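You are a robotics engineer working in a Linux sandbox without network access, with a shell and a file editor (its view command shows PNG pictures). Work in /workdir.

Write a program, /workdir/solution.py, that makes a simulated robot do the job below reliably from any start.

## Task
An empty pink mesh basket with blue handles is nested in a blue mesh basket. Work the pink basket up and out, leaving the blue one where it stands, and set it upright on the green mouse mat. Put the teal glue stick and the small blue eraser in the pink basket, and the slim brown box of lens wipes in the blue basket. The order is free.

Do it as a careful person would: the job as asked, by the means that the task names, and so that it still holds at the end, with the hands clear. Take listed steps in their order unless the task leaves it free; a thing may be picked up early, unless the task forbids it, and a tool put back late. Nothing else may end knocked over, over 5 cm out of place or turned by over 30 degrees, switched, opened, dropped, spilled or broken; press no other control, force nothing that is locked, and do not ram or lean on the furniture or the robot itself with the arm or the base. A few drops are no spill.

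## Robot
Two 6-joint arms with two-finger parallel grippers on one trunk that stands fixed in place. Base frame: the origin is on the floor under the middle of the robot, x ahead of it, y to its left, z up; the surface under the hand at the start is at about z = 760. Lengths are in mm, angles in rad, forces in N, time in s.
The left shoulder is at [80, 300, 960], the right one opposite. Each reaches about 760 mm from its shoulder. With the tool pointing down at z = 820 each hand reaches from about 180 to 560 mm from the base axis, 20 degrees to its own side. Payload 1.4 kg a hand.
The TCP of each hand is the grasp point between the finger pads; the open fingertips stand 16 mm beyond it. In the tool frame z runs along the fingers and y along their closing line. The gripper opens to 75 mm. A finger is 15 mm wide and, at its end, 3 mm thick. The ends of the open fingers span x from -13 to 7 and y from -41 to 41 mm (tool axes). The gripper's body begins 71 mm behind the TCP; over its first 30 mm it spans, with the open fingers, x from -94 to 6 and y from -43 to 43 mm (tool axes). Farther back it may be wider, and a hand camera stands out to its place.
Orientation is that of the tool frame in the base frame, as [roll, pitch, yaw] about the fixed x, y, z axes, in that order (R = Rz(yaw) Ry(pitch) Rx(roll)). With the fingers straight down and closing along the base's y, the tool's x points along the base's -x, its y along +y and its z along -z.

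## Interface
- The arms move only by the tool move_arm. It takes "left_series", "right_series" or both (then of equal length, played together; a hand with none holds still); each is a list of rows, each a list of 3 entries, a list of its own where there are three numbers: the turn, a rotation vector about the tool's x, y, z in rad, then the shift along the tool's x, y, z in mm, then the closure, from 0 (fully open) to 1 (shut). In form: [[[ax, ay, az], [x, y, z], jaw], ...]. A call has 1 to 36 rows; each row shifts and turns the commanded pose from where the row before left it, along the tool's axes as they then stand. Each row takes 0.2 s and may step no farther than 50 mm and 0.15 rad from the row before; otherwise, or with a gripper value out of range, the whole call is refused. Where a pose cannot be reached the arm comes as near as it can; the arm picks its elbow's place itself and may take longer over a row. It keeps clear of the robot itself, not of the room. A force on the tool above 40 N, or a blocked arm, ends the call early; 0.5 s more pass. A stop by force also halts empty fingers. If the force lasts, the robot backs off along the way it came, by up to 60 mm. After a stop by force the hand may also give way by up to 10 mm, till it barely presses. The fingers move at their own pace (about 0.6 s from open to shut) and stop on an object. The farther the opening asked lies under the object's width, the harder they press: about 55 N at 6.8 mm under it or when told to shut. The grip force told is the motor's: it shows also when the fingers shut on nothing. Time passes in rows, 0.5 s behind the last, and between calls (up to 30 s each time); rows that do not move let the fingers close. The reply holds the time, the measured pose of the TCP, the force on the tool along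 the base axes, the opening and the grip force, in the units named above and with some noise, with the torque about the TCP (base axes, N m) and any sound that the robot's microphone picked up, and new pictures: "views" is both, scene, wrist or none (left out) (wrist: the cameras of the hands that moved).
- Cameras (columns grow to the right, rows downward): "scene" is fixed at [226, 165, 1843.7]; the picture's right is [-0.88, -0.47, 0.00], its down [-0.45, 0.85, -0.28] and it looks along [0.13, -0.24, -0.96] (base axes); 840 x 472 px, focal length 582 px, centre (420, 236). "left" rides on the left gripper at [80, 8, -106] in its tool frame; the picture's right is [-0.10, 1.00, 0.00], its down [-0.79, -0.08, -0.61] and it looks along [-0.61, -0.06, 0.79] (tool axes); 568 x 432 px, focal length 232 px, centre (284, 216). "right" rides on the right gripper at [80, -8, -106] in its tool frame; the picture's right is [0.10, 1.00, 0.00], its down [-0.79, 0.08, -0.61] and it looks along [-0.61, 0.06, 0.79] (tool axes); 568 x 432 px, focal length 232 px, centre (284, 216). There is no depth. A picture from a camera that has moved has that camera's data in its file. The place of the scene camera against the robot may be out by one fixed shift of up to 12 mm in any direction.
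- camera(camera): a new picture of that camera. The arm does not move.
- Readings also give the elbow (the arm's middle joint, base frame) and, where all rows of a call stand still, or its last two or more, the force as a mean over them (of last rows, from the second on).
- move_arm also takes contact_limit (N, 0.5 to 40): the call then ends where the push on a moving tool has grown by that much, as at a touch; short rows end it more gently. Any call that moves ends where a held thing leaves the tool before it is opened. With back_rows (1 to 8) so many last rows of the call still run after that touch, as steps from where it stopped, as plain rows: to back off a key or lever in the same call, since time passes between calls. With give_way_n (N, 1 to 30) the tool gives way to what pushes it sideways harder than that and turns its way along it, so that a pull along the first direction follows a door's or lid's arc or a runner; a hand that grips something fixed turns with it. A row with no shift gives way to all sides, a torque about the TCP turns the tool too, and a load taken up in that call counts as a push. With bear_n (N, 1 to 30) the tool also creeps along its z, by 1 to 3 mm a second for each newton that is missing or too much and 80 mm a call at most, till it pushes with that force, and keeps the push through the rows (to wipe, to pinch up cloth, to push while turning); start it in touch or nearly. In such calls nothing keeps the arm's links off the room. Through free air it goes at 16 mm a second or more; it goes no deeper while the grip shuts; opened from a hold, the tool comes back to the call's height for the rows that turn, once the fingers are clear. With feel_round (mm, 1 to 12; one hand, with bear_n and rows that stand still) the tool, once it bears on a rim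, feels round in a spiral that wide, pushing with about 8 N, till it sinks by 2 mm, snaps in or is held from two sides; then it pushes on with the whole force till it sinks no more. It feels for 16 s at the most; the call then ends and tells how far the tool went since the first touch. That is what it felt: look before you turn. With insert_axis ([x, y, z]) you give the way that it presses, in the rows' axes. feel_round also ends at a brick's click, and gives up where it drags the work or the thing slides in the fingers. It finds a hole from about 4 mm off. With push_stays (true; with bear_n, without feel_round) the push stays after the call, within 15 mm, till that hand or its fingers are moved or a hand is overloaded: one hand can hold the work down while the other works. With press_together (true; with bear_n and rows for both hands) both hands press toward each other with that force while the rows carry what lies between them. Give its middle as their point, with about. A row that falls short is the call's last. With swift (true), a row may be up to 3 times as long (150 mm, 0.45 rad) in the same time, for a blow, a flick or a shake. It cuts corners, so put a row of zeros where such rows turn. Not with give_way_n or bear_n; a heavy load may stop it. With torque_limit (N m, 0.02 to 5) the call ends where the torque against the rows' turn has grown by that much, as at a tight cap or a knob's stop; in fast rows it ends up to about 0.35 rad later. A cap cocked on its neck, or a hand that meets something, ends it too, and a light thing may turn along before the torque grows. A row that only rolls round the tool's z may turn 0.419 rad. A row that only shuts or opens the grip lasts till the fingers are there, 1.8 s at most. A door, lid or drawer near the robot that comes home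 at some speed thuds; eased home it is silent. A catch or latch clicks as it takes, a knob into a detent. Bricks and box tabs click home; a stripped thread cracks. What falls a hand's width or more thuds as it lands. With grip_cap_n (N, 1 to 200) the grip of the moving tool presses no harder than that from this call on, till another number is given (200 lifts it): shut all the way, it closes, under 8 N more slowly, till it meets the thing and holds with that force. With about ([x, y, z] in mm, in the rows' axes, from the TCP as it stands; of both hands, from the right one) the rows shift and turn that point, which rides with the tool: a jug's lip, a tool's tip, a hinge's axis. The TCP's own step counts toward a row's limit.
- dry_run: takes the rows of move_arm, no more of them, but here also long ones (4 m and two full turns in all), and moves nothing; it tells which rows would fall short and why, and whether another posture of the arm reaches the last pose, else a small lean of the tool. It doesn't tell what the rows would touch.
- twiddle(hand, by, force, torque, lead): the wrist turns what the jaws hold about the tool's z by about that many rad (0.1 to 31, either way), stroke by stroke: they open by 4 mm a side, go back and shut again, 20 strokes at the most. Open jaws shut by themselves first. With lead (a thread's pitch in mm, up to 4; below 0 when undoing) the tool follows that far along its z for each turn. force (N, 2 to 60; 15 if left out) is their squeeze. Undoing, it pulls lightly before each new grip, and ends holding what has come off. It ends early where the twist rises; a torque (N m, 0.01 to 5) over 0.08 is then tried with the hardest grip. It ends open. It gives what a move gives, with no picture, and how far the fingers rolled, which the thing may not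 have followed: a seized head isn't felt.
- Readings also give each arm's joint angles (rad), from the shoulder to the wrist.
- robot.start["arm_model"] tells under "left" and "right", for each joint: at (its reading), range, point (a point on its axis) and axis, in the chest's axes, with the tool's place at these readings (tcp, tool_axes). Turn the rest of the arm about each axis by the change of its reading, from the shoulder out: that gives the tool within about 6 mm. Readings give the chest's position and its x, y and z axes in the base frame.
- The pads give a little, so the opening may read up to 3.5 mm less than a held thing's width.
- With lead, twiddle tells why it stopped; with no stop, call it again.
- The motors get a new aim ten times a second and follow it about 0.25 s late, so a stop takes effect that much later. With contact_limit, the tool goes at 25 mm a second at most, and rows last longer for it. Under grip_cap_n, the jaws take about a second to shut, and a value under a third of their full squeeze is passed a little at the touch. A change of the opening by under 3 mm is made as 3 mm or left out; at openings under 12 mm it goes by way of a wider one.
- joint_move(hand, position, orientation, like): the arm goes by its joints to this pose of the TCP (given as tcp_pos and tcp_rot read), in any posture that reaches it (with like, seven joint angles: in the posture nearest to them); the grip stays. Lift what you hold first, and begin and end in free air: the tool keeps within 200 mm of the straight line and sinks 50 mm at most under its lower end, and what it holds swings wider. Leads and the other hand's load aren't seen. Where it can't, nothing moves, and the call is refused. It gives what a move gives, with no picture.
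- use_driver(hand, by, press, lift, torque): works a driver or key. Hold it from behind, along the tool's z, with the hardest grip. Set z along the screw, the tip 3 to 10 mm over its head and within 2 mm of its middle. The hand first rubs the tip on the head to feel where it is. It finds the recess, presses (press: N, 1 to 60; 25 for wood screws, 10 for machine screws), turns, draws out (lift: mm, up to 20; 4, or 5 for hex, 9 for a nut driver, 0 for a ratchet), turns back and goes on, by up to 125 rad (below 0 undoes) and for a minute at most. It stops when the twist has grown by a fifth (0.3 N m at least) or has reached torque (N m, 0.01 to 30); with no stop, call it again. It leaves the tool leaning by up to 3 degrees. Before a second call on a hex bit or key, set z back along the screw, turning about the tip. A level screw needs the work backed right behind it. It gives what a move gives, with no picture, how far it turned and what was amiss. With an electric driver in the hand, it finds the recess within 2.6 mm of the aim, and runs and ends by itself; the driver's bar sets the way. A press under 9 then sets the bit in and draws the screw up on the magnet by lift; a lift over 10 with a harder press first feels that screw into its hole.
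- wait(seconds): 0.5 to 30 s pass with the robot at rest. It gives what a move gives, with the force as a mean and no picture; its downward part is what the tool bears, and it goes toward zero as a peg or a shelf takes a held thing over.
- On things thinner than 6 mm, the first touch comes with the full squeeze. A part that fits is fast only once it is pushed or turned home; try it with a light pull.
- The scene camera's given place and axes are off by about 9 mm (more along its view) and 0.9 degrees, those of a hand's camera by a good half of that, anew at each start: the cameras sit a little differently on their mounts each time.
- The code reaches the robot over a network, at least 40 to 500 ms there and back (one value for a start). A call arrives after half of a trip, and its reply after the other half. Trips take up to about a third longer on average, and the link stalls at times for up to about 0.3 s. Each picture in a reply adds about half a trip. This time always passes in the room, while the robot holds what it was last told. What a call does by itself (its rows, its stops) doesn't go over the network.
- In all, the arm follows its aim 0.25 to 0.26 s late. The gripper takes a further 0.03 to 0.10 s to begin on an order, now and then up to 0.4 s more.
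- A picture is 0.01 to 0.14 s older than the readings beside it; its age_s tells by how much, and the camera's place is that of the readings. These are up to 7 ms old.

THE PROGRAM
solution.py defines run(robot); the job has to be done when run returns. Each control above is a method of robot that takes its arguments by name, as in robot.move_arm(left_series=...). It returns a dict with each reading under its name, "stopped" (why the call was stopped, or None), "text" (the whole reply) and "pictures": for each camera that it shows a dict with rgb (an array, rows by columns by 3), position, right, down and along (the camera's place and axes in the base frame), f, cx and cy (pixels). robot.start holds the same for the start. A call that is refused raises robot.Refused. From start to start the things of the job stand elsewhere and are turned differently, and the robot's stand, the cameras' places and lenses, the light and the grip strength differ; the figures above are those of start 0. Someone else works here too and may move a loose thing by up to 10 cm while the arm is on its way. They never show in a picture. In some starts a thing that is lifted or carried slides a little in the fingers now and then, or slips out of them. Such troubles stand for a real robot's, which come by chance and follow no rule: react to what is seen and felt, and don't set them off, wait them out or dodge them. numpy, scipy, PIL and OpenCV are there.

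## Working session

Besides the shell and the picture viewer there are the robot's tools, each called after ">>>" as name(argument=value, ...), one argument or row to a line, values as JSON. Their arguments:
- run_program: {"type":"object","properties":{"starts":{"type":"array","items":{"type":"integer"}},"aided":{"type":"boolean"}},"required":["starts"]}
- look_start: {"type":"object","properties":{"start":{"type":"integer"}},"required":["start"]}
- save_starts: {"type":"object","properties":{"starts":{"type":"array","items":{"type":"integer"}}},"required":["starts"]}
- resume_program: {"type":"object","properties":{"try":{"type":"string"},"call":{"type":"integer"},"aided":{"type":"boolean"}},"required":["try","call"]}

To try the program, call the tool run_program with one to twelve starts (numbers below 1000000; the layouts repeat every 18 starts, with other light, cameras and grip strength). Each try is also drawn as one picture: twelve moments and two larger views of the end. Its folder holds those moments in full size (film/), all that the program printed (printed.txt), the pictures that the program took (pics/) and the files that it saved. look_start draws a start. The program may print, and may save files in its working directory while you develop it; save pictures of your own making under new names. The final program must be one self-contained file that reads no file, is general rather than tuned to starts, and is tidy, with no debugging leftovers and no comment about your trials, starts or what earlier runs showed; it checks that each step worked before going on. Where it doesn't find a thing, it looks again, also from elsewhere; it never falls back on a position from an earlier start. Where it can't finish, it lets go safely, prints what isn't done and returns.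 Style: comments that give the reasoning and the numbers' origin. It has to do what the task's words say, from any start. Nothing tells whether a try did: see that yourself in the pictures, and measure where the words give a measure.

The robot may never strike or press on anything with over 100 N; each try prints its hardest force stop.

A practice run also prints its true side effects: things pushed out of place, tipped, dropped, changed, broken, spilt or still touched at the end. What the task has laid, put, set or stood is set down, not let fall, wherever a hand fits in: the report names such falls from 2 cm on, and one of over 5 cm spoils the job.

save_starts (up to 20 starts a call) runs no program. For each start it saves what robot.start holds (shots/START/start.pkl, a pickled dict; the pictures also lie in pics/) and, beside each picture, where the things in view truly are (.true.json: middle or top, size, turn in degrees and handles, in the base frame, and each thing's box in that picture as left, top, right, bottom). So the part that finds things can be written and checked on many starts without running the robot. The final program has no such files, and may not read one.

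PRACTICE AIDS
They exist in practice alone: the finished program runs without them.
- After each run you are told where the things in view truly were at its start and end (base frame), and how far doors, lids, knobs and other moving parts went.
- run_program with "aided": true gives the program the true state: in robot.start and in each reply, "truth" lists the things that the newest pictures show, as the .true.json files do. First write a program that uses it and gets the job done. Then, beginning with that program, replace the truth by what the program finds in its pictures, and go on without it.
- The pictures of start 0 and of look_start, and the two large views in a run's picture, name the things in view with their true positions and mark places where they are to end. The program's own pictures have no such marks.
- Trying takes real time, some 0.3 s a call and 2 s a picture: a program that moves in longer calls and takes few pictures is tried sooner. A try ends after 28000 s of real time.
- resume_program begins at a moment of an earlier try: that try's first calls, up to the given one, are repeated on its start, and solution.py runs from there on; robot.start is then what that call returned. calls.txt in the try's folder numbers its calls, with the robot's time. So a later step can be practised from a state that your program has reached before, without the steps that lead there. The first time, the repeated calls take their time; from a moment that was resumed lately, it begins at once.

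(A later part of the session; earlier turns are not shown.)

```bash
cd /workdir; ls dev; wc -l dev/p*.py; cat dev/build.sh
```

```text
S.pkl
build.sh
data.py
e1.py
e2.py
e3.py
e4.py
e5.py
e6.py
e7.py
e8.py
e9.py
ed.py
hooks.py
lib0.py
mont.py
off
p1_geom.py
p2_arm.py
p3_see.py
p4_job.py
p5_run.py
replay.py
t1.py
t10.py
t11.py
t12.py
t13.py
t14.py
t15.py
t16.py
t17.py
t18.py
t19.py
t2.py
t20.py
t21.py
t22.py
t3.py
t30.py
t31.py
t32.py
t33.py
t34.py
t35.py
t36.py
t4.py
t40.py
t41.py
t5.py
t6.py
t7.py
t8.py
t8b.py
t9.py
vis0.py
wrap.py
x_drag.py
x_hem.py
x_slip.py
  233 dev/p1_geom.py
  219 dev/p2_arm.py
  416 dev/p3_see.py
  168 dev/p4_job.py
  287 dev/p5_run.py
 1323 total
#!/bin/bash
# build.sh dev|extra|final
cd /workdir
if [ "$1" = final ]; then
  cat dev/p1_geom.py dev/p2_arm.py dev/p3_see.py dev/p4_job.py dev/p5_run.py | grep -v '#DEV' > solution.py
else
  cat dev/p1_geom.py dev/p2_arm.py dev/p3_see.py dev/p4_job.py dev/p5_run.py dev/hooks.py dev/wrap.py $2 > solution.py
  [ "$1" = extra ] && echo "DEV['extra'] = True" >> solution.py
fi
python3 -c "import ast;ast.parse(open('solution.py').read())" && wc -l solution.py
```

```bash
cd /workdir/dev; cat p1_geom.py p2_arm.py
```

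```text
"""Lift the pink basket out of the blue one, set it on the mat, and sort three things into the two.

The scene camera gives a first map. The hands sit degrees off their readings, so every picture of a
hand's camera is used twice: the outlines of the things correct the map, and they correct the arm's
joint readings (a Kalman filter holds both). Grips and places are chosen by reach and by the room
that they leave round the hand. Every step is checked, and is done again from a new look if it failed.

Lengths are in mm and angles in rad; a pose is a 4 x 4 matrix in the base frame.
"""
from collections import Counter
from itertools import product

import cv2
import numpy as np
from scipy.linalg import block_diag
from scipy.ndimage import map_coordinates
from scipy.spatial.transform import Rotation

X, Y, Z = np.eye(3)
DEG = np.pi / 180
DESK = 760.0  # height of the desk, from the task


class Setback(Exception):
    """A step did not work out; the text tells why."""


# ---------------------------------------------------------------- geometry

def turn(vector):
    return cv2.Rodrigues(np.asarray(vector, float))[0]


def turn_of(matrix):
    return Rotation.from_matrix(matrix).as_rotvec()


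def pose(position=(0, 0, 0), axes=np.eye(3)):
    T = np.eye(4)
    T[:3, :3], T[:3, 3] = axes, position
    return T


def apply(T, points):
    return points @ T[:3, :3].T + T[:3, 3]


def shifted(T, shift):
    return pose(T[:3, 3] + shift, T[:3, :3])


def nudged(T, step):
    """T after a step: a shift (three numbers), then a turn about T's own origin (three more)."""
    return pose(T[:3, 3] + step[:3], turn(step[3:]) @ T[:3, :3])


def step_between(A, B):
    return np.r_[B[:3, 3] - A[:3, 3], turn_of(B[:3, :3] @ A[:3, :3].T)]


def distance(A, B):
    return np.linalg.norm(A[:3, 3] - B[:3, 3])


def angle(A, B):
    return np.arccos(np.clip((np.sum(A[:3, :3] * B[:3, :3]) - 1) / 2, -1, 1))


def heading_of(direction):
    return np.arctan2(direction[1], direction[0])


def variances(shift, tilt):
    """Covariance of a step from the standard deviations of its shift and its turn."""
    return np.diag(np.r_[np.ones(3) * shift, np.ones(3) * tilt] ** 2)


def ring(length, width, radius, z):
    """Points round a level rectangle with rounded corners, also along its straight sides."""
    corners = []
    for quarter, (sx, sy) in enumerate([(1, 1), (-1, 1), (-1, -1), (1, -1)]):
        for a in np.linspace(0, 90 * DEG, 6 if radius > 2 else 2) + quarter * 90 * DEG:
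            corners.append([sx * (length / 2 - radius) + radius * np.cos(a),
                            sy * (width / 2 - radius) + radius * np.sin(a), z])
    corners = np.array(corners)
    return np.vstack([np.linspace(a, b, 1 + int(np.linalg.norm(b - a) / 20), endpoint=False)
                      for a, b in zip(corners, np.roll(corners, -1, 0))])


def beyond_box(points, half):
    """Signed distance of points from a box (or a rectangle) about the origin."""
    over = np.abs(points) - half
    return np.linalg.norm(np.maximum(over, 0), axis=-1) + np.minimum(over.max(axis=-1), 0)


# ---------------------------------------------------------------- the things

class Thing:
    """What a thing looks like, how it can lie, and where it is believed to be (pose, or None)."""
    size = None       # along its own x (the longest), y and z
    colour = None     # mask that gives its outline
    hallmark = None   # mask that tells it from the other things
    good_fit = 0.6    # share of its visible outline that a picture has to bear out
    inner = None      # a basket that is nested in it
    gaps = None       # how much wider than the thing the fingers open on the way in and on the way out

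    def __init__(self, name, hulls, rests):
        self.name = name
        self.hulls = hulls    # convex point sets; together they make its coloured part
        self.body = np.vstack(hulls)
        self.rests = rests    # poses in which it can lie on a level surface at z = 0
        self.pose = None

    def top_pose(self):
        """Pose of what a hand would lift from here."""
        return shifted(self.pose, Z * Basket.NESTING) if self.inner else self.pose

    def openings(self, hold):
        """The fingers' opening before a grip and after it."""
        return self.width(hold) + np.array(self.gaps)

    def stands(self, T):
        return abs(T[2, 0]) > 0.7

    def lowest(self, T):
        return apply(T, self.body)[:, 2].min()

    def rest_at(self, T):
        """The one of its rests that is most like T."""
        return max(self.rests, key=lambda rest: rest[2, :3] @ T[2, :3])


class Mat(Thing):
    size, colour, hallmark = np.array([250., 199., 2.]), "green", "green"
    FLOOR = 2.0   # height of the face that things stand on

    def __init__(self):
        super().__init__("green mouse mat", [ring(*self.size[:2], 13.5, self.FLOOR)], [pose()])

    def holds(self, T, margin=0):
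        return beyond_box(apply(np.linalg.inv(self.pose), T[:3, 3])[:2], self.size[:2] / 2) < -margin


class Basket(Thing):
    """A basket, alone or with another nested in it. The origin is the middle of its underside."""
    # Measured on the baskets: over the folded handles, and between the middles of their 6 mm bars.
    size, RIM = np.array([166., 128., 85.]), np.array([160., 122.])
    FLOOR, WALL_HEIGHT, NESTING = 3.0, 79.0, 40.0
    MOUTH = ring(*RIM - 6, 18, 82)
    colour = "basket"
    good_fit = 0.5   # the desk shows through the slats, which breaks up the outline
    squeeze = 25     # N; holds the basket level by one wall
    gaps = 45, 37    # wide, so that no finger catches under a handle

    def __init__(self, name, hallmark, foot):
        self.foot = np.array(foot)
        walls = np.vstack([ring(*self.foot, 9.3, 0), ring(157.4, 119.4, 20, 76)])
        rim = np.vstack([ring(*self.size[:2] - 2 * inset, 24.7 - inset, z)
                         for inset, z in ((2, 76), (0, 82), (1.5, self.size[2]))])
        super().__init__(name, [walls, rim], [pose()])
        self.hallmark = self.own_hallmark = hallmark
        self.body = np.vstack([self.body] + [ring(*self.foot * share, 1, 0) for share in (0.1, 0.4, 0.7)])

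    def width(self, hold):
        return 3.0   # what a pinched wall with its handle reads

    def nest(self, inner):
        """From now on this basket is seen with another one in it, or (None) alone."""
        self.inner, self.hallmark = inner, (inner or self).own_hallmark
        self.hulls = self.hulls[:2] + ([hull + Z * self.NESTING for hull in inner.hulls] if inner else [])

    def half_at(self, height):
        """Half the length and width between the middles of the sloping walls."""
        share = np.clip(height / self.WALL_HEIGHT, 0, 1)[..., None]
        return ((1 - share) * (self.foot - 2.5) + share * self.RIM) / 2

    def depth_within(self, points):
        """How far points lie inside the walls, measured level; below zero outside."""
        local = apply(np.linalg.inv(self.pose), points)
        radius = np.interp(local[..., 2], [0, self.WALL_HEIGHT], [8, 21])   # of the corners
        return radius - beyond_box(local[..., :2], self.half_at(local[..., 2]) - radius[..., None])

    def room(self, points):
        """Distance of points from the walls, from within or from without; 3 mm is half the rim's width."""
        above = points[..., 2] - self.pose[2, 3] - self.size[2] + 3
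        return np.min([np.hypot(self.depth_within(points - Z * rise), np.maximum(above - rise, 0)) - 3
                       for rise in ([0, self.NESTING] if self.inner else [0])], axis=0)

    def holds(self, T, margin=0):
        return T[2, 3] < self.pose[2, 3] + self.WALL_HEIGHT and self.depth_within(T[:3, 3]) > margin


class Item(Thing):
    """A small thing that the fingers take across its length. The origin is its middle."""
    gaps = 22, 7   # narrow on the way out, where the fingers' outer sides pass a basket's handles

    def __init__(self, name, size, colour, squeeze, shares=False):
        self.size, self.colour, self.hallmark = np.array(size), colour, colour
        self.squeeze = squeeze   # N
        self.shares = shares     # another thing is to follow it into its basket
        length, width, height = size
        block = np.vstack([ring(length, width, 1, z) for z in (-height / 2, height / 2)])
        super().__init__(name, [block], [pose(Z * height / 2), pose(Z * width / 2, turn(X * 90 * DEG))])

    def width(self, hold):
        """Its width between the fingers, for its pose in tool axes."""
        return self.size[np.argmax(np.abs(hold[1, :3]))]

    def room(self, points):
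        return beyond_box(apply(np.linalg.inv(self.pose), points), self.size / 2)


class Stick(Item):
    """The glue stick. Only its teal cap, the last 38 mm along its x, stands out from the desk."""
    gaps = 22, 14    # a brush of a finger would tip it over
    good_fit = 0.5   # when it lies, its body may hide an end of the cap

    def __init__(self):
        super().__init__("glue stick", (97., 24., 24.), "teal", 15)
        upright = pose(Z * 48.5, turn(-Y * 90 * DEG))

        def part(*heights):
            return apply(np.linalg.inv(upright), np.vstack([ring(24, 24, 12, z) for z in heights]))

        self.hulls, self.label, self.body = [part(59, 96)], part(5, 45), part(0, 24, 48, 72, 97)
        self.rests = [upright, pose(Z * 12)]
        self.reversal = pose(X * 58, turn(Z * 180 * DEG))   # leaves the cap in place

    def room(self, points):
        local = apply(np.linalg.inv(self.pose), points)
        along, out = local[..., 0], np.hypot(local[..., 1], local[..., 2])
        return beyond_box(np.stack([along, out], -1), self.size[:2] / 2)


# ---------------------------------------------------------------- the arms

FULL_OPENING = 75.0
FRICTION = np.array([0.18, 0.66, 0.42, 0.34, 0.26, 0.22]) * DEG   # how far each joint's reading trails its aim
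TIP = np.array([0., 0., 16.])   # middle between the fingers' ends, in tool axes
# A finger is a wedge: straight on the camera's side (x = 7), flaring on the other. Rows of tool z,
# x of the back edge and thickness, measured in pictures that one hand took of the other.
FINGER = [(16, -9, 3), (4, -27, 5), (-8, -45, 8), (-20, -63, 14), (-32, -85, 21), (-45, -90, 27),
          (-58, -92, 27), (-70, -92, 27)]
HAND_BODY = np.vstack(
    [ring(100, 100, 1, z) - X * 44 for z in (-72, -86, -100)]             # the rail
    + [ring(70, 70, 35, z) - X * 44 for z in (-120, -150, -180)]          # the motor
    + [ring(w, w, w / 2, z) + X * 80 for w, z in ((16, -88), (40, -106))]   # the camera
    + [np.linspace([0, y, -99], [70, y, -99], 8) for y in (-10, 0, 10)])    # its stalk


def hand_points(opening):
    """Points on the hand's surface, in tool axes."""
    fingers = [[x, side * (opening / 2 + y), z]
               for z, back, thickness in FINGER for x in np.linspace(7, back, 2 - back // 12)
               for side in (-1, 1) for y in (0, thickness)]
    return np.vstack([fingers, HAND_BODY])


def hand_at(tip, heading, pitch, roll=0.0):
    """Tool pose with the fingers' ends at tip, leaning ahead along the heading (away from the
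    camera) by pitch and to the heading's left by roll."""
    axes = turn(Z * heading) @ turn(X * roll) @ turn(-Y * pitch) @ np.diag([-1., 1., -1.])
    return pose(tip - axes @ TIP, axes)


class Arm:
    """One arm. Poses and postures that go in and out are true ones, as far as the errors are known."""

    def __init__(self, robot, side):
        self.robot, self.side = robot, side
        start = robot.start
        model = start["arm_model"][side]
        chest = pose(start["chest position"], np.transpose(start["chest axes"]))
        self.joints = [i for i, axis in enumerate(model["axis"]) if any(axis)]
        axes = np.array(model["axis"])[self.joints] @ chest[:3, :3].T
        self.axes = axes / np.linalg.norm(axes, axis=1, keepdims=True)
        self.pivots = apply(chest, np.array(model["point"])[self.joints])
        self.home_q = np.array(model["at"])[self.joints]
        self.home = chest @ pose(model["tcp"], turn(turn_of(np.transpose(model["tool_axes"]))))
        # Stay 0.08 rad off the stops, and keep the elbow bent (it is straight at a reading of 0.24).
        self.limits = np.array(model["range"])[self.joints] + [0.08, -0.08]
        self.limits[2, 0] = 0.55
        # What the readings get wrong: each joint's zero and its scale, and a step of the tool besides.
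        self.errors = np.zeros((3, 6))
        self.offsets, self.scales, self.slack = self.errors
        self.lead = np.zeros(6)   # how far the joints' aims are ahead, for friction
        self.jaw = 0.0
        self.load = None   # the held thing
        self.hold = None   # its pose in tool axes
        self.note(start)
        self.mount = np.linalg.inv(self.read) @ camera_pose(start["pictures"][side])

    def note(self, reply):
        tilt = Rotation.from_euler("xyz", reply[self.side + "_tcp_rot"]).as_matrix()
        self.read = pose(reply[self.side + "_tcp_pos"], tilt)
        self.q = np.array(reply[self.side + "_joint angles"])[self.joints]
        self.opening = reply[self.side + "_opening"]

    def chain(self, q):
        """Tool pose at these joint angles, and the step it takes for a turn of each joint."""
        T, axes, pivots = np.eye(4), [], []
        for axis, pivot, change in zip(self.axes, self.pivots, q - self.home_q):
            axes.append(T[:3, :3] @ axis)
            pivots.append(apply(T, pivot))
            swing = turn(axis * change)
            T = T @ pose(pivot - swing @ pivot, swing)
        T = T @ self.home
        return T, np.vstack([np.cross(axes, T[:3, 3] - np.array(pivots)).T, np.transpose(axes)])

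    def true_angles(self, readings):
        return readings + self.offsets + self.scales * (readings - self.home_q)

    def readings(self, posture):
        return self.home_q + (posture - self.offsets - self.home_q) / (1 + self.scales)

    @property
    def posture(self):
        return self.true_angles(self.q)

    @property
    def tool(self):
        error = step_between(self.chain(self.q)[0], self.chain(self.posture)[0])
        return nudged(self.read, error + self.slack)

    def rates(self):
        """The tool's step for a change of each of the errors."""
        by_joint = self.chain(self.posture)[1]
        return np.c_[by_joint, by_joint * (self.q - self.home_q), np.eye(6)]

    def bearing(self, point):
        return heading_of(point - self.pivots[0])

    def twist(self, T):
        """How far a tool pose is turned from the direction in which the arm reaches out."""
        return (heading_of(-T[:3, 0]) - self.bearing(T[:3, 3]) + np.pi) % (2 * np.pi) - np.pi

    def strain(self, T):
        """A cost for a tool pose: the nearer arm, with its wrist straight, is the steadier one."""
        return abs(self.twist(T)) + np.linalg.norm(T[:2, 3] - self.pivots[0, :2]) / 50

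    def solve(self, T):
        """Posture that gives a tool pose (damped least squares), or None."""
        T = nudged(T, -self.slack)
        # Begin with the arm turned to the point and the wrist rolled to the heading.
        q = self.home_q.copy()
        q[0], q[5] = self.bearing(T[:3, 3]) * self.axes[0, 2], self.twist(T) * self.axes[5, 2]
        weight = np.array([1, 1, 1, 200, 200, 200])   # a turn counts like a shift at the wrist's length
        for _ in range(15):
            q = np.clip(q, *self.true_angles(self.limits.T))
            now, rates = self.chain(q)
            miss, rates = step_between(now, T) * weight, rates * weight[:, None]
            if np.linalg.norm(miss) < 0.3:
                return q
            change = np.linalg.solve(rates.T @ rates + 50 * np.eye(6), rates.T @ miss)
            q = q + change * min(1, 0.4 / np.abs(change).max())
        return None

    def within_reach(self, T, lean=40 * DEG):
        """T, or T with the fingers leaning outward just enough to reach it; None if that fails."""
        outward = turn(Z * self.bearing(T[:3, 3])) @ -Y
        for tilt in np.arange(0, lean + DEG, 4 * DEG):
            leaning = nudged(T, np.r_[0, 0, 0, outward * tilt])
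            if self.solve(leaning) is not None:
                return leaning
        return None

    def posture_for(self, T):
        T = self.within_reach(T)
        if T is None:
            raise Setback(f"the {self.side} hand can't reach a place on its way")
        return self.solve(T)

    def command(self, rows, **options):
        try:
            reply = self.robot.move_arm(**{self.side + "_series": rows}, **options)
        except self.robot.Refused as refusal:
            raise Setback(f"a move was refused: {refusal}") from refusal
        self.note(reply)
        dev_move(self, rows, options, reply)  #DEV
        return reply["stopped"]

    def play(self, postures, pace):
        """Run through postures at pace mm a row; tell whether the robot stopped early.

        The rows begin where the tool is, not where it was told to be, so a move also takes back what
        the soft joints have left over from the last one. Where a joint turns round, its aim first
        crosses the band in which friction holds it; else the tool would swerve by some 5 mm."""
        aims, last = [self.q + self.lead], self.q
        for q in self.readings(np.array(postures)):
            self.lead = np.where(np.abs(q - last) > 0.05 * DEG, FRICTION * np.sign(q - last), self.lead)
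            aims += [last + self.lead, q + self.lead]
            last = q
        rows = []
        for a, b in zip(aims, aims[1:]):
            reach = np.linalg.norm(self.chain((a + b) / 2)[1][:3] @ (b - a))
            count = int(np.ceil(max(reach / pace, np.abs(b - a).sum() / 0.14)))   # a row may turn 0.15
            poses = [self.chain(between)[0] for between in np.linspace(a, b, count + 1)]
            for A, B in zip(poses, poses[1:]):
                step = np.linalg.inv(A) @ B
                rows.append([turn_of(step[:3, :3]).tolist(), step[:3, 3].tolist(), self.jaw])
        stopped = any(self.command(rows[i:i + 36]) for i in range(0, len(rows), 36))
        if self.load and not self.grips(self.load, self.hold):
            lost, self.load = self.load, None
            lost.pose = None
            raise Setback(f"the {lost.name} slipped out of the fingers")
        return stopped

    def line(self, T, pace):
        """Move the tool along a straight line; tell whether the robot stopped early."""
        goal = self.within_reach(T)
        start = self.tool
        step = step_between(start, T if goal is None else goal)
        shares = np.linspace(0, 1, 2 + int(np.linalg.norm(step[:3]) / 25))[1:]
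        return self.play([self.posture_for(nudged(start, step * s)) for s in shares], pace)

    def go(self, T, pace=15, within=8):
        """Move straight to T, and correct what friction leaves."""
        for _ in range(3):
            if self.line(T, pace):
                raise Setback(f"the {self.side} hand ran into something")
            if distance(self.tool, T) < within:
                return

    def lower(self, T, tries=2):
        """Come down slowly to T or to a touch, and end without pressing.

        Friction swings the force readings by up to 20 N, so they don't tell of a light touch. The
        height does: in free air a stage ends within 4 mm of its aim. The arm is soft, about 0.5 N
        a mm, so a stage that meets something presses on it lightly."""
        for height in (90, 55, 22) + (0,) * tries:
            stage = shifted(T, Z * height)
            if height and self.tool[2, 3] < stage[2, 3] + 10:
                continue
            stopped = self.line(stage, 6 if height else 4)
            short = self.tool[2, 3] - stage[2, 3]
            if stopped or short > 10 or distance(self.tool, T) < 3:
                break
        if short > 2 and not stopped:
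            self.command([[[0, 0, 0], (self.read[2, :3] * min(short, 45)).tolist(), self.jaw]])

    def set_jaw(self, opening, **options):
        self.jaw = float(np.clip(1 - opening / FULL_OPENING, 0, 1))
        self.command([[[0, 0, 0], [0, 0, 0], self.jaw]] * 3, **options)

    def grips(self, thing, hold):
        """Does the opening fit the thing? It may read 3.5 mm less than what is held; empty, it reads 0."""
        return max(0.8, thing.width(hold) - 6) < self.opening < thing.width(hold) + 8

    def points(self):
        """Points on the hand and on what it holds, in tool axes."""
        hand = hand_points(self.opening)
        return np.vstack([hand, apply(self.hold, self.load.body)]) if self.load else hand
```

```bash
cd /workdir/dev; cat p3_see.py
```

```text
# ---------------------------------------------------------------- pictures

def camera_pose(picture):
    axes = np.transpose([picture["right"], picture["down"], picture["along"]])
    return pose(picture["position"], turn(turn_of(axes)))


def disc(radius):
    return cv2.getStructuringElement(cv2.MORPH_ELLIPSE, (2 * int(radius) + 1,) * 2)


def steep(rays):
    """Do these lines of sight fall by 27 degrees or more? At flatter ones shapes can't be told apart."""
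    return np.all(rays[..., 2] < -0.45 * np.linalg.norm(rays, axis=-1))


def beyond_outline(corners, points):
    """Signed distance in pixels of points from the convex outline round the corners."""
    hull = corners[cv2.convexHull(corners.astype(np.float32), returnPoints=False).ravel()]
    side = np.roll(hull, -1, 0) - hull
    normal = side[:, ::-1] * [1, -1] / np.maximum(np.hypot(*side.T), 1e-9)[:, None]
    return (points @ normal.T - (hull * normal).sum(axis=1)).max(axis=1)


class View:
    """A picture, sorted by colour. Poses that go in are in the camera's axes."""

    def __init__(self, picture, white=None, arm=None):
        self.arm = arm   # the arm that carries the camera
        self.f, self.centre = picture["f"], np.array([picture["cx"], picture["cy"]])
        self.shape = picture["rgb"].shape[:2]
        rgb = cv2.GaussianBlur(picture["rgb"].astype(np.float32), (0, 0), 0.8)
        self.white = self.desk_colour(rgb, camera_pose(picture)) if white is None else white
        self.rgb = rgb / self.white
        red, green, blue = self.rgb.transpose(2, 0, 1)
        # Colour ratios against the desk don't change with light, shade or the camera's cast. As
        # (redness, blueness): desk and fingers (0, 0), mat (-0.26, -2), box (0.25, -0.05), eraser
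        # (-0.09, 0.3), cap (-0.6, 0.07), pink basket (0.12, 0.07), blue basket (-0.2, 0.15).
        # The limits lie between these; 0.04 keeps the grain of dark pixels small.
        redness, blueness = (np.log((c + 0.04) / (green + 0.04)) for c in (red, blue))
        light, vividness = self.rgb.mean(axis=2), np.hypot(redness, blueness)
        self.black = ((light < 0.38) & (vividness < 0.12)).astype(np.uint8)
        robot = cv2.morphologyEx(self.black, cv2.MORPH_OPEN, disc(3))
        self.hidden = cv2.dilate(robot, disc(4))
        self.hidden[:4] = self.hidden[-4:] = self.hidden[:, :4] = self.hidden[:, -4:] = 1
        by_mat = cv2.dilate((blueness < -0.5).astype(np.uint8), np.ones((61, 61))) > 0
        masks = {
            "green": blueness < -0.5,
            "brown": (redness > 0.13) & (blueness < 0.02) & (blueness > -0.2) & (light < 0.8),
            "blue": (blueness > 0.19) & (redness > -0.2) & (redness < 0.02),
            "teal": (redness < -0.2) & (blueness > -0.2) & (blueness < -0.35 * redness),
            "basket": (blueness > 0.03) & (vividness > 0.06) & (blue - green > 0.02) & (redness > -0.4)
                      | by_mat & (redness > 0.05) & (blueness > -0.25),   # its light turns pink walls yellowish
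            "pink": (redness > 0.07) & (blueness > 0.04) & (blueness < 0.14),
            "slate": (redness < -0.13) & (redness > -0.38) & (blueness > 0.08) & (blueness < 0.22)}
        self.masks = {name: cv2.morphologyEx(mask.astype(np.uint8), cv2.MORPH_OPEN, np.ones((3, 3)))
                      for name, mask in masks.items()}
        # Blur leaves the middle of an edge in place in plain differences, unlike in the ratios; but
        # only the ratio keeps the eraser's shaded sides with its bright top.
        self.contrasts = {"green": green - blue, "brown": red - green, "blue": blueness,
                          "teal": green - red, "basket": blue - green + np.abs(red - green)}

    def desk_colour(self, rgb, camera):
        """The desk is the bright, grey majority of what lies in the plane before the robot."""
        plane = np.mgrid[330:750:6, -600:600:6, DESK:DESK + 1].reshape(3, -1).T
        u, v = self.project(np.linalg.inv(camera), plane).astype(int).T
        inside = (u >= 0) & (u < self.shape[1]) & (v >= 0) & (v < self.shape[0])
        pixels = rgb[v[inside], u[inside]]
        pixels = pixels[pixels.min(axis=1) >= 0.65 * pixels.max(axis=1)]
        return np.median(pixels[pixels[:, 1] >= 0.8 * np.percentile(pixels[:, 1], 90)], axis=0)

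    def project(self, T, points):
        """Pixels of those points that lie in front of the camera."""
        points = apply(T, points)
        points = points[points[:, 2] > 10]
        return self.centre + self.f * points[:, :2] / points[:, 2:]

    def frames(self, T, points):
        """Share of the points that lie in the picture."""
        pixels = self.project(T, points)
        return np.sum(np.all((pixels > 0) & (pixels < self.shape[::-1]), axis=1)) / len(points)

    def rays(self, pixels):
        return np.c_[(pixels - self.centre) / self.f, np.ones(len(pixels))]

    def silhouette(self, T, hulls):
        mask = np.zeros(self.shape, np.uint8)
        for hull in hulls:
            corners = self.project(T, hull)
            if len(corners) > 2:
                cv2.fillConvexPoly(mask, cv2.convexHull(corners.astype(np.int32)), 1)
        return mask

    def away(self, thing, T):
        """Each pixel's distance in mm from the thing's silhouette, and the scale there."""
        pixels_per_mm = self.f / np.linalg.norm(T[:3, 3])
        pixels = cv2.distanceTransform(1 - self.silhouette(T, thing.hulls), cv2.DIST_L2, 3)
        return np.minimum(pixels, 1e4) / pixels_per_mm, pixels_per_mm

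    def trace(self, thing, T, hidden, gate):
        """Points on the edge of the thing's colour within gate mm of where T puts it, each with
        the outward direction there."""
        away, pixels_per_mm = self.away(thing, T)
        mask = self.masks[thing.colour] & (away < gate)
        mask = cv2.morphologyEx(mask, cv2.MORPH_CLOSE, disc(2 + 3 * pixels_per_mm))   # slits, glints, print
        contours = cv2.findContours(mask, cv2.RETR_EXTERNAL, cv2.CHAIN_APPROX_NONE)[0]
        least = max([0.03 * cv2.contourArea(c) for c in contours] + [25])
        edge = [np.zeros((0, 4))]
        for contour in (c[:, 0] for c in contours if cv2.contourArea(c) >= least):
            side = np.roll(contour, -3, 0) - np.roll(contour, 3, 0)
            outward = side[:, ::-1] * [-1, 1] / np.maximum(np.hypot(*side.T), 1)[:, None]
            u, v = contour.T
            keep = (hidden[v, u] == 0) & (away[v, u] < gate - 2 / pixels_per_mm)
            contour, outward = contour[keep], outward[keep]
            # Put each point where the contrast falls most steeply within 3 pixels.
            offsets = np.arange(-2.5, 3.6, 0.5)
            probes = contour[:, None] + offsets[:, None] * outward[:, None]
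            fall = -np.diff(map_coordinates(self.contrasts[thing.colour], probes.T[::-1], order=1).T)
            fall = np.maximum(fall - 0.5 * fall.max(axis=1, keepdims=True), 0) + 1e-9
            offset = fall @ (offsets[1:] - 0.25) / fall.sum(axis=1)
            edge.append(np.c_[contour + 0.5 + outward * offset[:, None], outward])
        return np.vstack(edge)

    def match(self, thing, placed, prior, hidden, least_in_view):
        """Fit the thing's silhouette to the picture.

        placed(d) is its pose for the unknowns d, which have the covariance prior. Gives the share
        of the visible outline that fits, d and its covariance; None if too little is in view."""
        count = len(prior)

        def misses(d, points):
            # A last unknown lets the whole edge lie a little inside or outside, as blur makes it.
            T = placed(d[:count])
            outlines = [corners for corners in (self.project(T, h) for h in thing.hulls) if len(corners) > 2]
            return np.min([beyond_outline(c, points) for c in outlines] or [np.full(len(points), 99.)], 0) - d[-1]

        stiffness = np.linalg.inv(block_diag(prior, 0.5 ** 2))
        probes = np.diag(np.r_[np.sqrt(np.diag(prior)), 0.5] * 0.01)
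        d = np.zeros(count + 1)
        # An edge is found to 0.6 pixels, and the shapes are right to 0.5 mm.
        pixels_per_mm = self.f / np.linalg.norm(placed(d[:count])[:3, 3])
        blur = np.hypot(0.6, 0.5 * pixels_per_mm)
        spread = np.linalg.norm([distance(placed(step), placed(d[:count])) for step in np.linalg.cholesky(prior).T])
        # First as far round as the thing may be, then close to the first result. Points that miss the
        # outline by more than the tolerance (pixels) count less, and it narrows from step to step.
        for gate, tolerances in (
                (min(12 + 2 * spread, 60), np.geomspace(np.clip(spread * pixels_per_mm, 8, 40), 5, 6)),
                (12, blur * np.array([6, 4, 3, 2.2, 2.2]))):
            edge = self.trace(thing, placed(d[:count]), hidden, gate)
            if len(edge) < 25:
                return None
            sample, outward = np.hsplit(edge[::1 + len(edge) // 200], 2)
            for tolerance in tolerances:
                miss = misses(d, sample)
                rates = np.transpose([(misses(d + probe, sample) - miss) / probe.sum() for probe in probes])
                # Edges that face another way than the outline are those of slits or of what is in front.
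                trust = (misses(d, sample + outward) - miss > 0.5) / (1 + (miss / tolerance) ** 2)
                # Neighbours err alike, so an outline counts as 20 measurements.
                weighted = rates.T * trust * 20 / len(sample) / (tolerance / 2.2) ** 2
                covariance = np.linalg.inv(weighted @ rates + stiffness)
                d = d - covariance @ (weighted @ miss + stiffness @ d)
        away, _ = self.away(thing, placed(d[:count]))
        inside = (away == 0).astype(np.uint8)
        rim = inside > cv2.erode(inside, disc(1), borderValue=0)
        visible = np.count_nonzero(rim & (hidden == 0))
        if visible < max(25, least_in_view * np.count_nonzero(rim)):
            return None
        # Colour that runs on beyond the outline belongs to something larger.
        coloured = away[(self.masks[thing.colour] > hidden) & (away < 15)]
        quality = trust.mean() * len(edge) / visible * np.sum(coloured < 4) / max(len(coloured), 1)
        dev_match(self, thing, edge, placed(d[:count]), quality, visible / np.count_nonzero(rim))  #DEV
        return quality, d[:count], covariance[:count, :count]

    def teal_print(self, T, points):
        """Strength of the teal in the silhouette of some points, even of lines too fine for the mask."""
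        red, green, blue = self.rgb[self.silhouette(T, [points]) > self.hidden].T
        return np.percentile(np.r_[0, np.minimum(green, blue) - red - np.abs(blue - green)], 97)

    def fingertips(self, mount, opening):
        """The camera's mount, shifted till the fingers' ends lie where the picture shows them."""
        dark = cv2.morphologyEx(self.black, cv2.MORPH_OPEN, np.ones((2, 2)))
        sides, goals = [], []
        for side in (-1, 1):
            corner = np.array([[3.2, side * (opening / 2 + 3.2), TIP[2]]])   # the rounded end, as the camera sees it
            u, v = self.project(np.linalg.inv(mount), corner)[0].astype(int)
            # 25 pixels are three times the mount's error; the finger comes in from below.
            _, labels, stats, _ = cv2.connectedComponentsWithStats(dark[v - 25:v + 45, u - 30:u + 30])
            rows, columns = np.nonzero(labels == np.argmax(np.r_[0, stats[1:, cv2.CC_STAT_AREA]]))
            end = rows < rows.min() + 5
            if rows.min() == 0 or np.ptp(columns[end]) > 14:
                return mount   # something dark lies behind the finger
            ray = mount[:3, :3] @ self.rays(np.array([[u - 29.5 + columns[end].mean(), v - 25 + rows.min()]]))[0]
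            across = np.eye(3) - np.outer(ray, ray) / (ray @ ray)
            sides.append(across)
            goals.append(across @ corner[0])
        return pose(np.linalg.solve(sum(sides), sum(goals)), mount[:3, :3])


# ---------------------------------------------------------------- the map

class World:
    """Where the things are and how the cameras and arms err, with one covariance for it all."""
    SLACK = variances(2.0, 0.35 * DEG)   # play and sag of an arm, beyond the errors of its joints
    ANYWHERE = np.diag([40, 40, 30 * DEG]) ** 2   # x, y and turn of a thing that is seen anew
    CREEP = np.diag([0.7, 0.7, 0.3 * DEG]) ** 2   # how far a thing may have got unnoticed

    def __init__(self, robot, arms, things):
        self.robot, self.arms, self.things = robot, arms, things
        self.scene = camera_pose(robot.start["pictures"]["scene"])
        # Each camera keeps its exposure and cast, and at the start each has much bare desk in view.
        first = {name: View(picture) for name, picture in robot.start["pictures"].items()}
        self.whites = {name: view.white for name, view in first.items()}
        blocks = {"scene": variances(9, 0.9 * DEG)}   # from the task
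        for arm in arms:
            arm.mount = first[arm.side].fingertips(arm.mount, arm.opening)
            # By the task the hand errs by several degrees but the fingertips by millimetres only:
            # offsets of 3 degrees in the joints, which largely cancel at the fingers. The errors
            # change with the posture, by up to 3 % of a joint's travel.
            free, rates = np.eye(6) * (3 * DEG) ** 2, arm.chain(arm.q)[1][:3]
            gain = free @ rates.T @ np.linalg.inv(rates @ free @ rates.T + np.eye(3) * 4 ** 2)
            blocks[arm] = block_diag(free - gain @ rates @ free, np.eye(6) * 0.025 ** 2, self.SLACK)
        blocks.update({thing: self.ANYWHERE for thing in things})
        ends = np.cumsum([len(block) for block in blocks.values()])
        self.index = {key: np.arange(end - len(blocks[key]), end) for key, end in zip(blocks, ends)}
        self.covariance = block_diag(*blocks.values())
        self.last_look = {arm: arm.read for arm in arms}
        self.first_x = {}   # where each thing stood when it was first seen

    def view(self, arm=None):
        """A new picture of an arm's camera, or of the scene camera."""
        name = arm.side if arm else "scene"
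        reply = self.robot.camera(camera=name)
        dev_view(self, arm, reply)  #DEV
        if arm:
            # The slack is another one after a move, the more so the farther the arm went.
            kept = 0.8 * np.exp(-distance(arm.read, self.last_look[arm]) / 150)
            self.last_look[arm] = arm.read
            arm.slack *= kept
            self.covariance = self.faded(self.index[arm][-6:], kept, self.SLACK)
        return View(reply["pictures"][name], self.whites[name], arm)

    def faded(self, index, kept, fresh):
        """The covariance with some unknowns partly (or, with kept = 0, wholly) drawn anew."""
        covariance = self.covariance.copy()
        covariance[index] *= kept
        covariance[:, index] *= kept
        covariance[np.ix_(index, index)] += (1 - kept ** 2) * fresh
        return covariance

    def put(self, thing, T):
        """Note that a thing has been moved to about T."""
        thing.pose = T
        self.covariance = self.faded(self.index[thing], 0, self.ANYWHERE / 16)

    def camera(self, view):
        return view.arm.tool @ view.arm.mount if view.arm else self.scene

    def hidden(self, view, thing, T):
        """Where the edge of a thing at T can't be told: behind the robot, behind nearer things,
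        and before things of its own colour."""
        to_camera, cover = np.linalg.inv(self.camera(view)), np.zeros(view.shape, np.uint8)
        others = {other: other.pose for other in self.known(Basket, Item)}
        others.update({arm.load: arm.tool @ arm.hold for arm in self.arms if arm.load})
        depth = np.linalg.norm(apply(to_camera @ T, thing.body.mean(axis=0)))
        for other, place in others.items():
            nearer = np.linalg.norm(apply(to_camera @ place, other.body.mean(axis=0))) < depth
            alike = thing.colour == "basket" and other.colour in ("basket", "blue")
            shape = view.silhouette(to_camera @ place, other.hulls + [other.body])
            if isinstance(thing, Item) and other in self.known(Basket) and other.holds(T):
                cover |= shape > view.silhouette(to_camera @ place, [other.MOUTH])   # it is seen through the mouth
            elif other is not thing and (nearer or alike or isinstance(thing, Mat)):
                cover |= shape
        return view.hidden | cv2.dilate(cover, disc(3))

    def fit(self, view, thing, T, covariance, least_in_view):
        """Fit a thing near T together with the camera. Gives (quality, pose, change, covariance)
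        for accept, or None if the picture doesn't bear it out or shows too small a share of it."""
        arm, camera, shape = view.arm, self.camera(view), np.vstack(thing.hulls)
        if not steep(T[:3, 3] - camera[:3, 3]) or view.frames(np.linalg.inv(camera) @ T, shape) < least_in_view:
            return None
        anchor, mount = (arm.tool, arm.mount) if arm else (self.scene, np.eye(4))
        rates = np.zeros((9, len(covariance)))   # the anchor's step and the thing's, by all unknowns
        rates[:6, self.index[arm or "scene"]] = arm.rates() if arm else np.eye(6)
        rates[6:, self.index[thing]] = np.eye(3)
        prior = rates @ covariance @ rates.T

        def placed(d):
            return np.linalg.inv(nudged(anchor, d[:6]) @ mount) @ nudged(T, np.r_[d[6:8], 0, 0, 0, d[8]])

        found = view.match(thing, placed, prior, self.hidden(view, thing, T), max(least_in_view, 0.3))
        if found is None or view.frames(placed(found[1]), shape) < least_in_view:
            return None
        quality, d, posterior = found
        dev_fit(thing, quality, d, d @ np.linalg.solve(prior, d))  #DEV
        if quality < thing.good_fit or d @ np.linalg.solve(prior, d) > 30:   # 30: once in 2000 by chance
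            return None
        gain = covariance @ rates.T @ np.linalg.inv(prior)
        return quality, T, gain @ d, covariance - gain @ (prior - posterior) @ gain.T

    def accept(self, thing, fit):
        _, thing.pose, change, self.covariance = fit
        for key, index in self.index.items():
            d = change[index]
            if key == "scene":
                self.scene = nudged(self.scene, d)
            elif isinstance(key, Arm):
                key.errors += d.reshape(3, 6)
            elif key.pose is not None:
                key.pose = nudged(key.pose, np.r_[d[:2], 0, 0, 0, d[2]])

    def guesses(self, view, thing, rest):
        """Poses of a thing that might explain the patches of its colour."""
        camera = self.camera(view)
        mask = cv2.morphologyEx(view.masks[thing.hallmark], cv2.MORPH_CLOSE, disc(4))
        patches = cv2.findContours(mask, cv2.RETR_EXTERNAL, cv2.CHAIN_APPROX_NONE)[0]
        for patch in sorted(patches, key=cv2.contourArea)[-6:]:
            shape = apply(rest, thing.hulls[-1])
            middle = (shape.max(axis=0) + shape.min(axis=0)) / 2
            rays = view.rays(patch[:, 0] + 0.5) @ camera[:3, :3].T
            if not steep(rays):
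                continue
            spots = camera[:3, 3] + rays * ((DESK + middle[2] - camera[2, 3]) / rays[:, 2:])
            centre, sides, degrees = cv2.minAreaRect(spots[:, :2].astype(np.float32))
            # Only what a hand can get at from above, and what has about the right size, is worth a fit.
            reach = min(np.linalg.norm(centre - arm.pivots[0, :2]) for arm in self.arms)
            if centre[0] < 150 or reach > 630 or not 0.4 < max(sides) / np.ptp(shape, axis=0).max() < 2.5:
                continue
            for yaw in (degrees, degrees + 90):
                yield pose(self.ground(centre, thing), turn(Z * yaw * DEG)) @ pose(-middle * [1, 1, 0]) @ rest

    def orient(self, view, stick):
        """The outline doesn't tell on which side of its cap a lying glue stick is. That is the side
        with room for it, and there the one with the teal ring and lettering of its label."""
        def evidence(T):
            has_room = self.room(apply(T, stick.body), [stick]) > -8
            return has_room + view.teal_print(np.linalg.inv(self.camera(view)) @ T, stick.label)

        dev_orient(evidence(stick.pose), evidence(stick.pose @ stick.reversal))  #DEV
        if evidence(stick.pose @ stick.reversal) > evidence(stick.pose) + 0.01:   # more than grain gives
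            self.put(stick, stick.pose @ stick.reversal)

    def ground(self, spot, thing):
        """The point under (x, y) on which a thing would lie: on the desk, the mat or a basket's floor."""
        point = np.r_[spot[:2], DESK]
        for other in self.known(Mat, Basket):
            if other.holds(pose(point)) and max(thing.size) < max(other.size):
                point[2] = max(point[2], other.pose[2, 3] + other.FLOOR)
        return point

    def strip(self):
        """The x between which there is known to be desk."""
        return min(self.first_x.values()), max(self.first_x.values())

    def known(self, *kinds):
        return [thing for thing in self.things if thing.pose is not None and isinstance(thing, kinds)]

    def seek(self, view, thing):
        """The best fit for a thing: where it was, near there (someone may have moved it by 100 mm),
        or, if its place isn't known, anywhere."""
        anew = self.faded(self.index[thing], 0, self.ANYWHERE)
        fit = thing.pose is not None and self.fit(view, thing, thing.pose, self.covariance, 0.2)
        if fit and fit[0] > 0.8:
            return fit
        # A new place has to fit clearly better than the old one, a rarer rest than the usual one.
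        for rest, bonus in zip(thing.rests, (0.08, 0.16)):
            places = [T for T in self.guesses(view, thing, rest)
                      if thing.pose is None or distance(T, thing.pose) < 150]
            if thing.pose is not None and rest is thing.rest_at(thing.pose):
                places.append(thing.pose)
            fits = [self.fit(view, thing, T, anew, 0.5) for T in places]
            best = max(filter(None, fits), key=lambda f: f[0], default=None)
            if best and best[0] > (fit[0] if fit else thing.good_fit) + bonus:
                fit = best
        return fit

    def observe(self, view):
        """Correct the map by a picture. Gives the things that were seen."""
        if view.arm and isinstance(view.arm.load, Item):
            self.observe_load(view)
        carried = [arm.load for arm in self.arms] + [thing.inner for thing in self.things]
        seen = []
        for thing in self.things:   # the large ones come first: they tell most about the camera
            index = self.index[thing]
            self.covariance[np.ix_(index, index)] += self.CREEP
            fit = thing not in carried and self.seek(view, thing)
            if fit:
                self.accept(thing, fit)
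                seen.append(thing)
                self.first_x.setdefault(thing, thing.pose[0, 3])
                if isinstance(thing, Stick) and not thing.stands(thing.pose):
                    self.orient(view, thing)
        dev_seen(self, view, seen)  #DEV
        return seen

    def observe_load(self, view):
        """Correct how a thing sits in the fingers: it can slide between them and pivot about y."""
        arm, to_camera, hidden = view.arm, np.linalg.inv(view.arm.mount), view.hidden.copy()
        prior = variances([3, 1, 5], np.array([1, 2, 1]) * DEG)
        # Between the fingers a thing is in shade, and is seen so flatly that glare greys it.
        hidden[int(view.project(to_camera, TIP[None])[0, 1]) + 12:] = 1
        found = view.match(arm.load, lambda d: to_camera @ nudged(arm.hold, d), prior, hidden, 0.2)
        dev_load(arm, found)  #DEV
        if found and found[0] > 0.65:
            arm.hold = nudged(arm.hold, found[1])

    def colour_inside(self, view, basket, thing):
        """Share of a basket's mouth through which a thing's colour shows."""
        mouth = view.silhouette(np.linalg.inv(self.camera(view)) @ basket.pose, [basket.MOUTH])
        return np.sum(mouth & view.masks[thing.hallmark]) / max(mouth.sum(), 1)

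    def room(self, points, ignored=()):
        """Least distance of a set of points (or of each of several sets) from the things."""
        rooms = [thing.room(points).min(axis=-1) for thing in self.known(Basket, Item) if thing not in ignored]
        return np.min(rooms + [np.full(points.shape[:-2], 100.)], axis=0)
```

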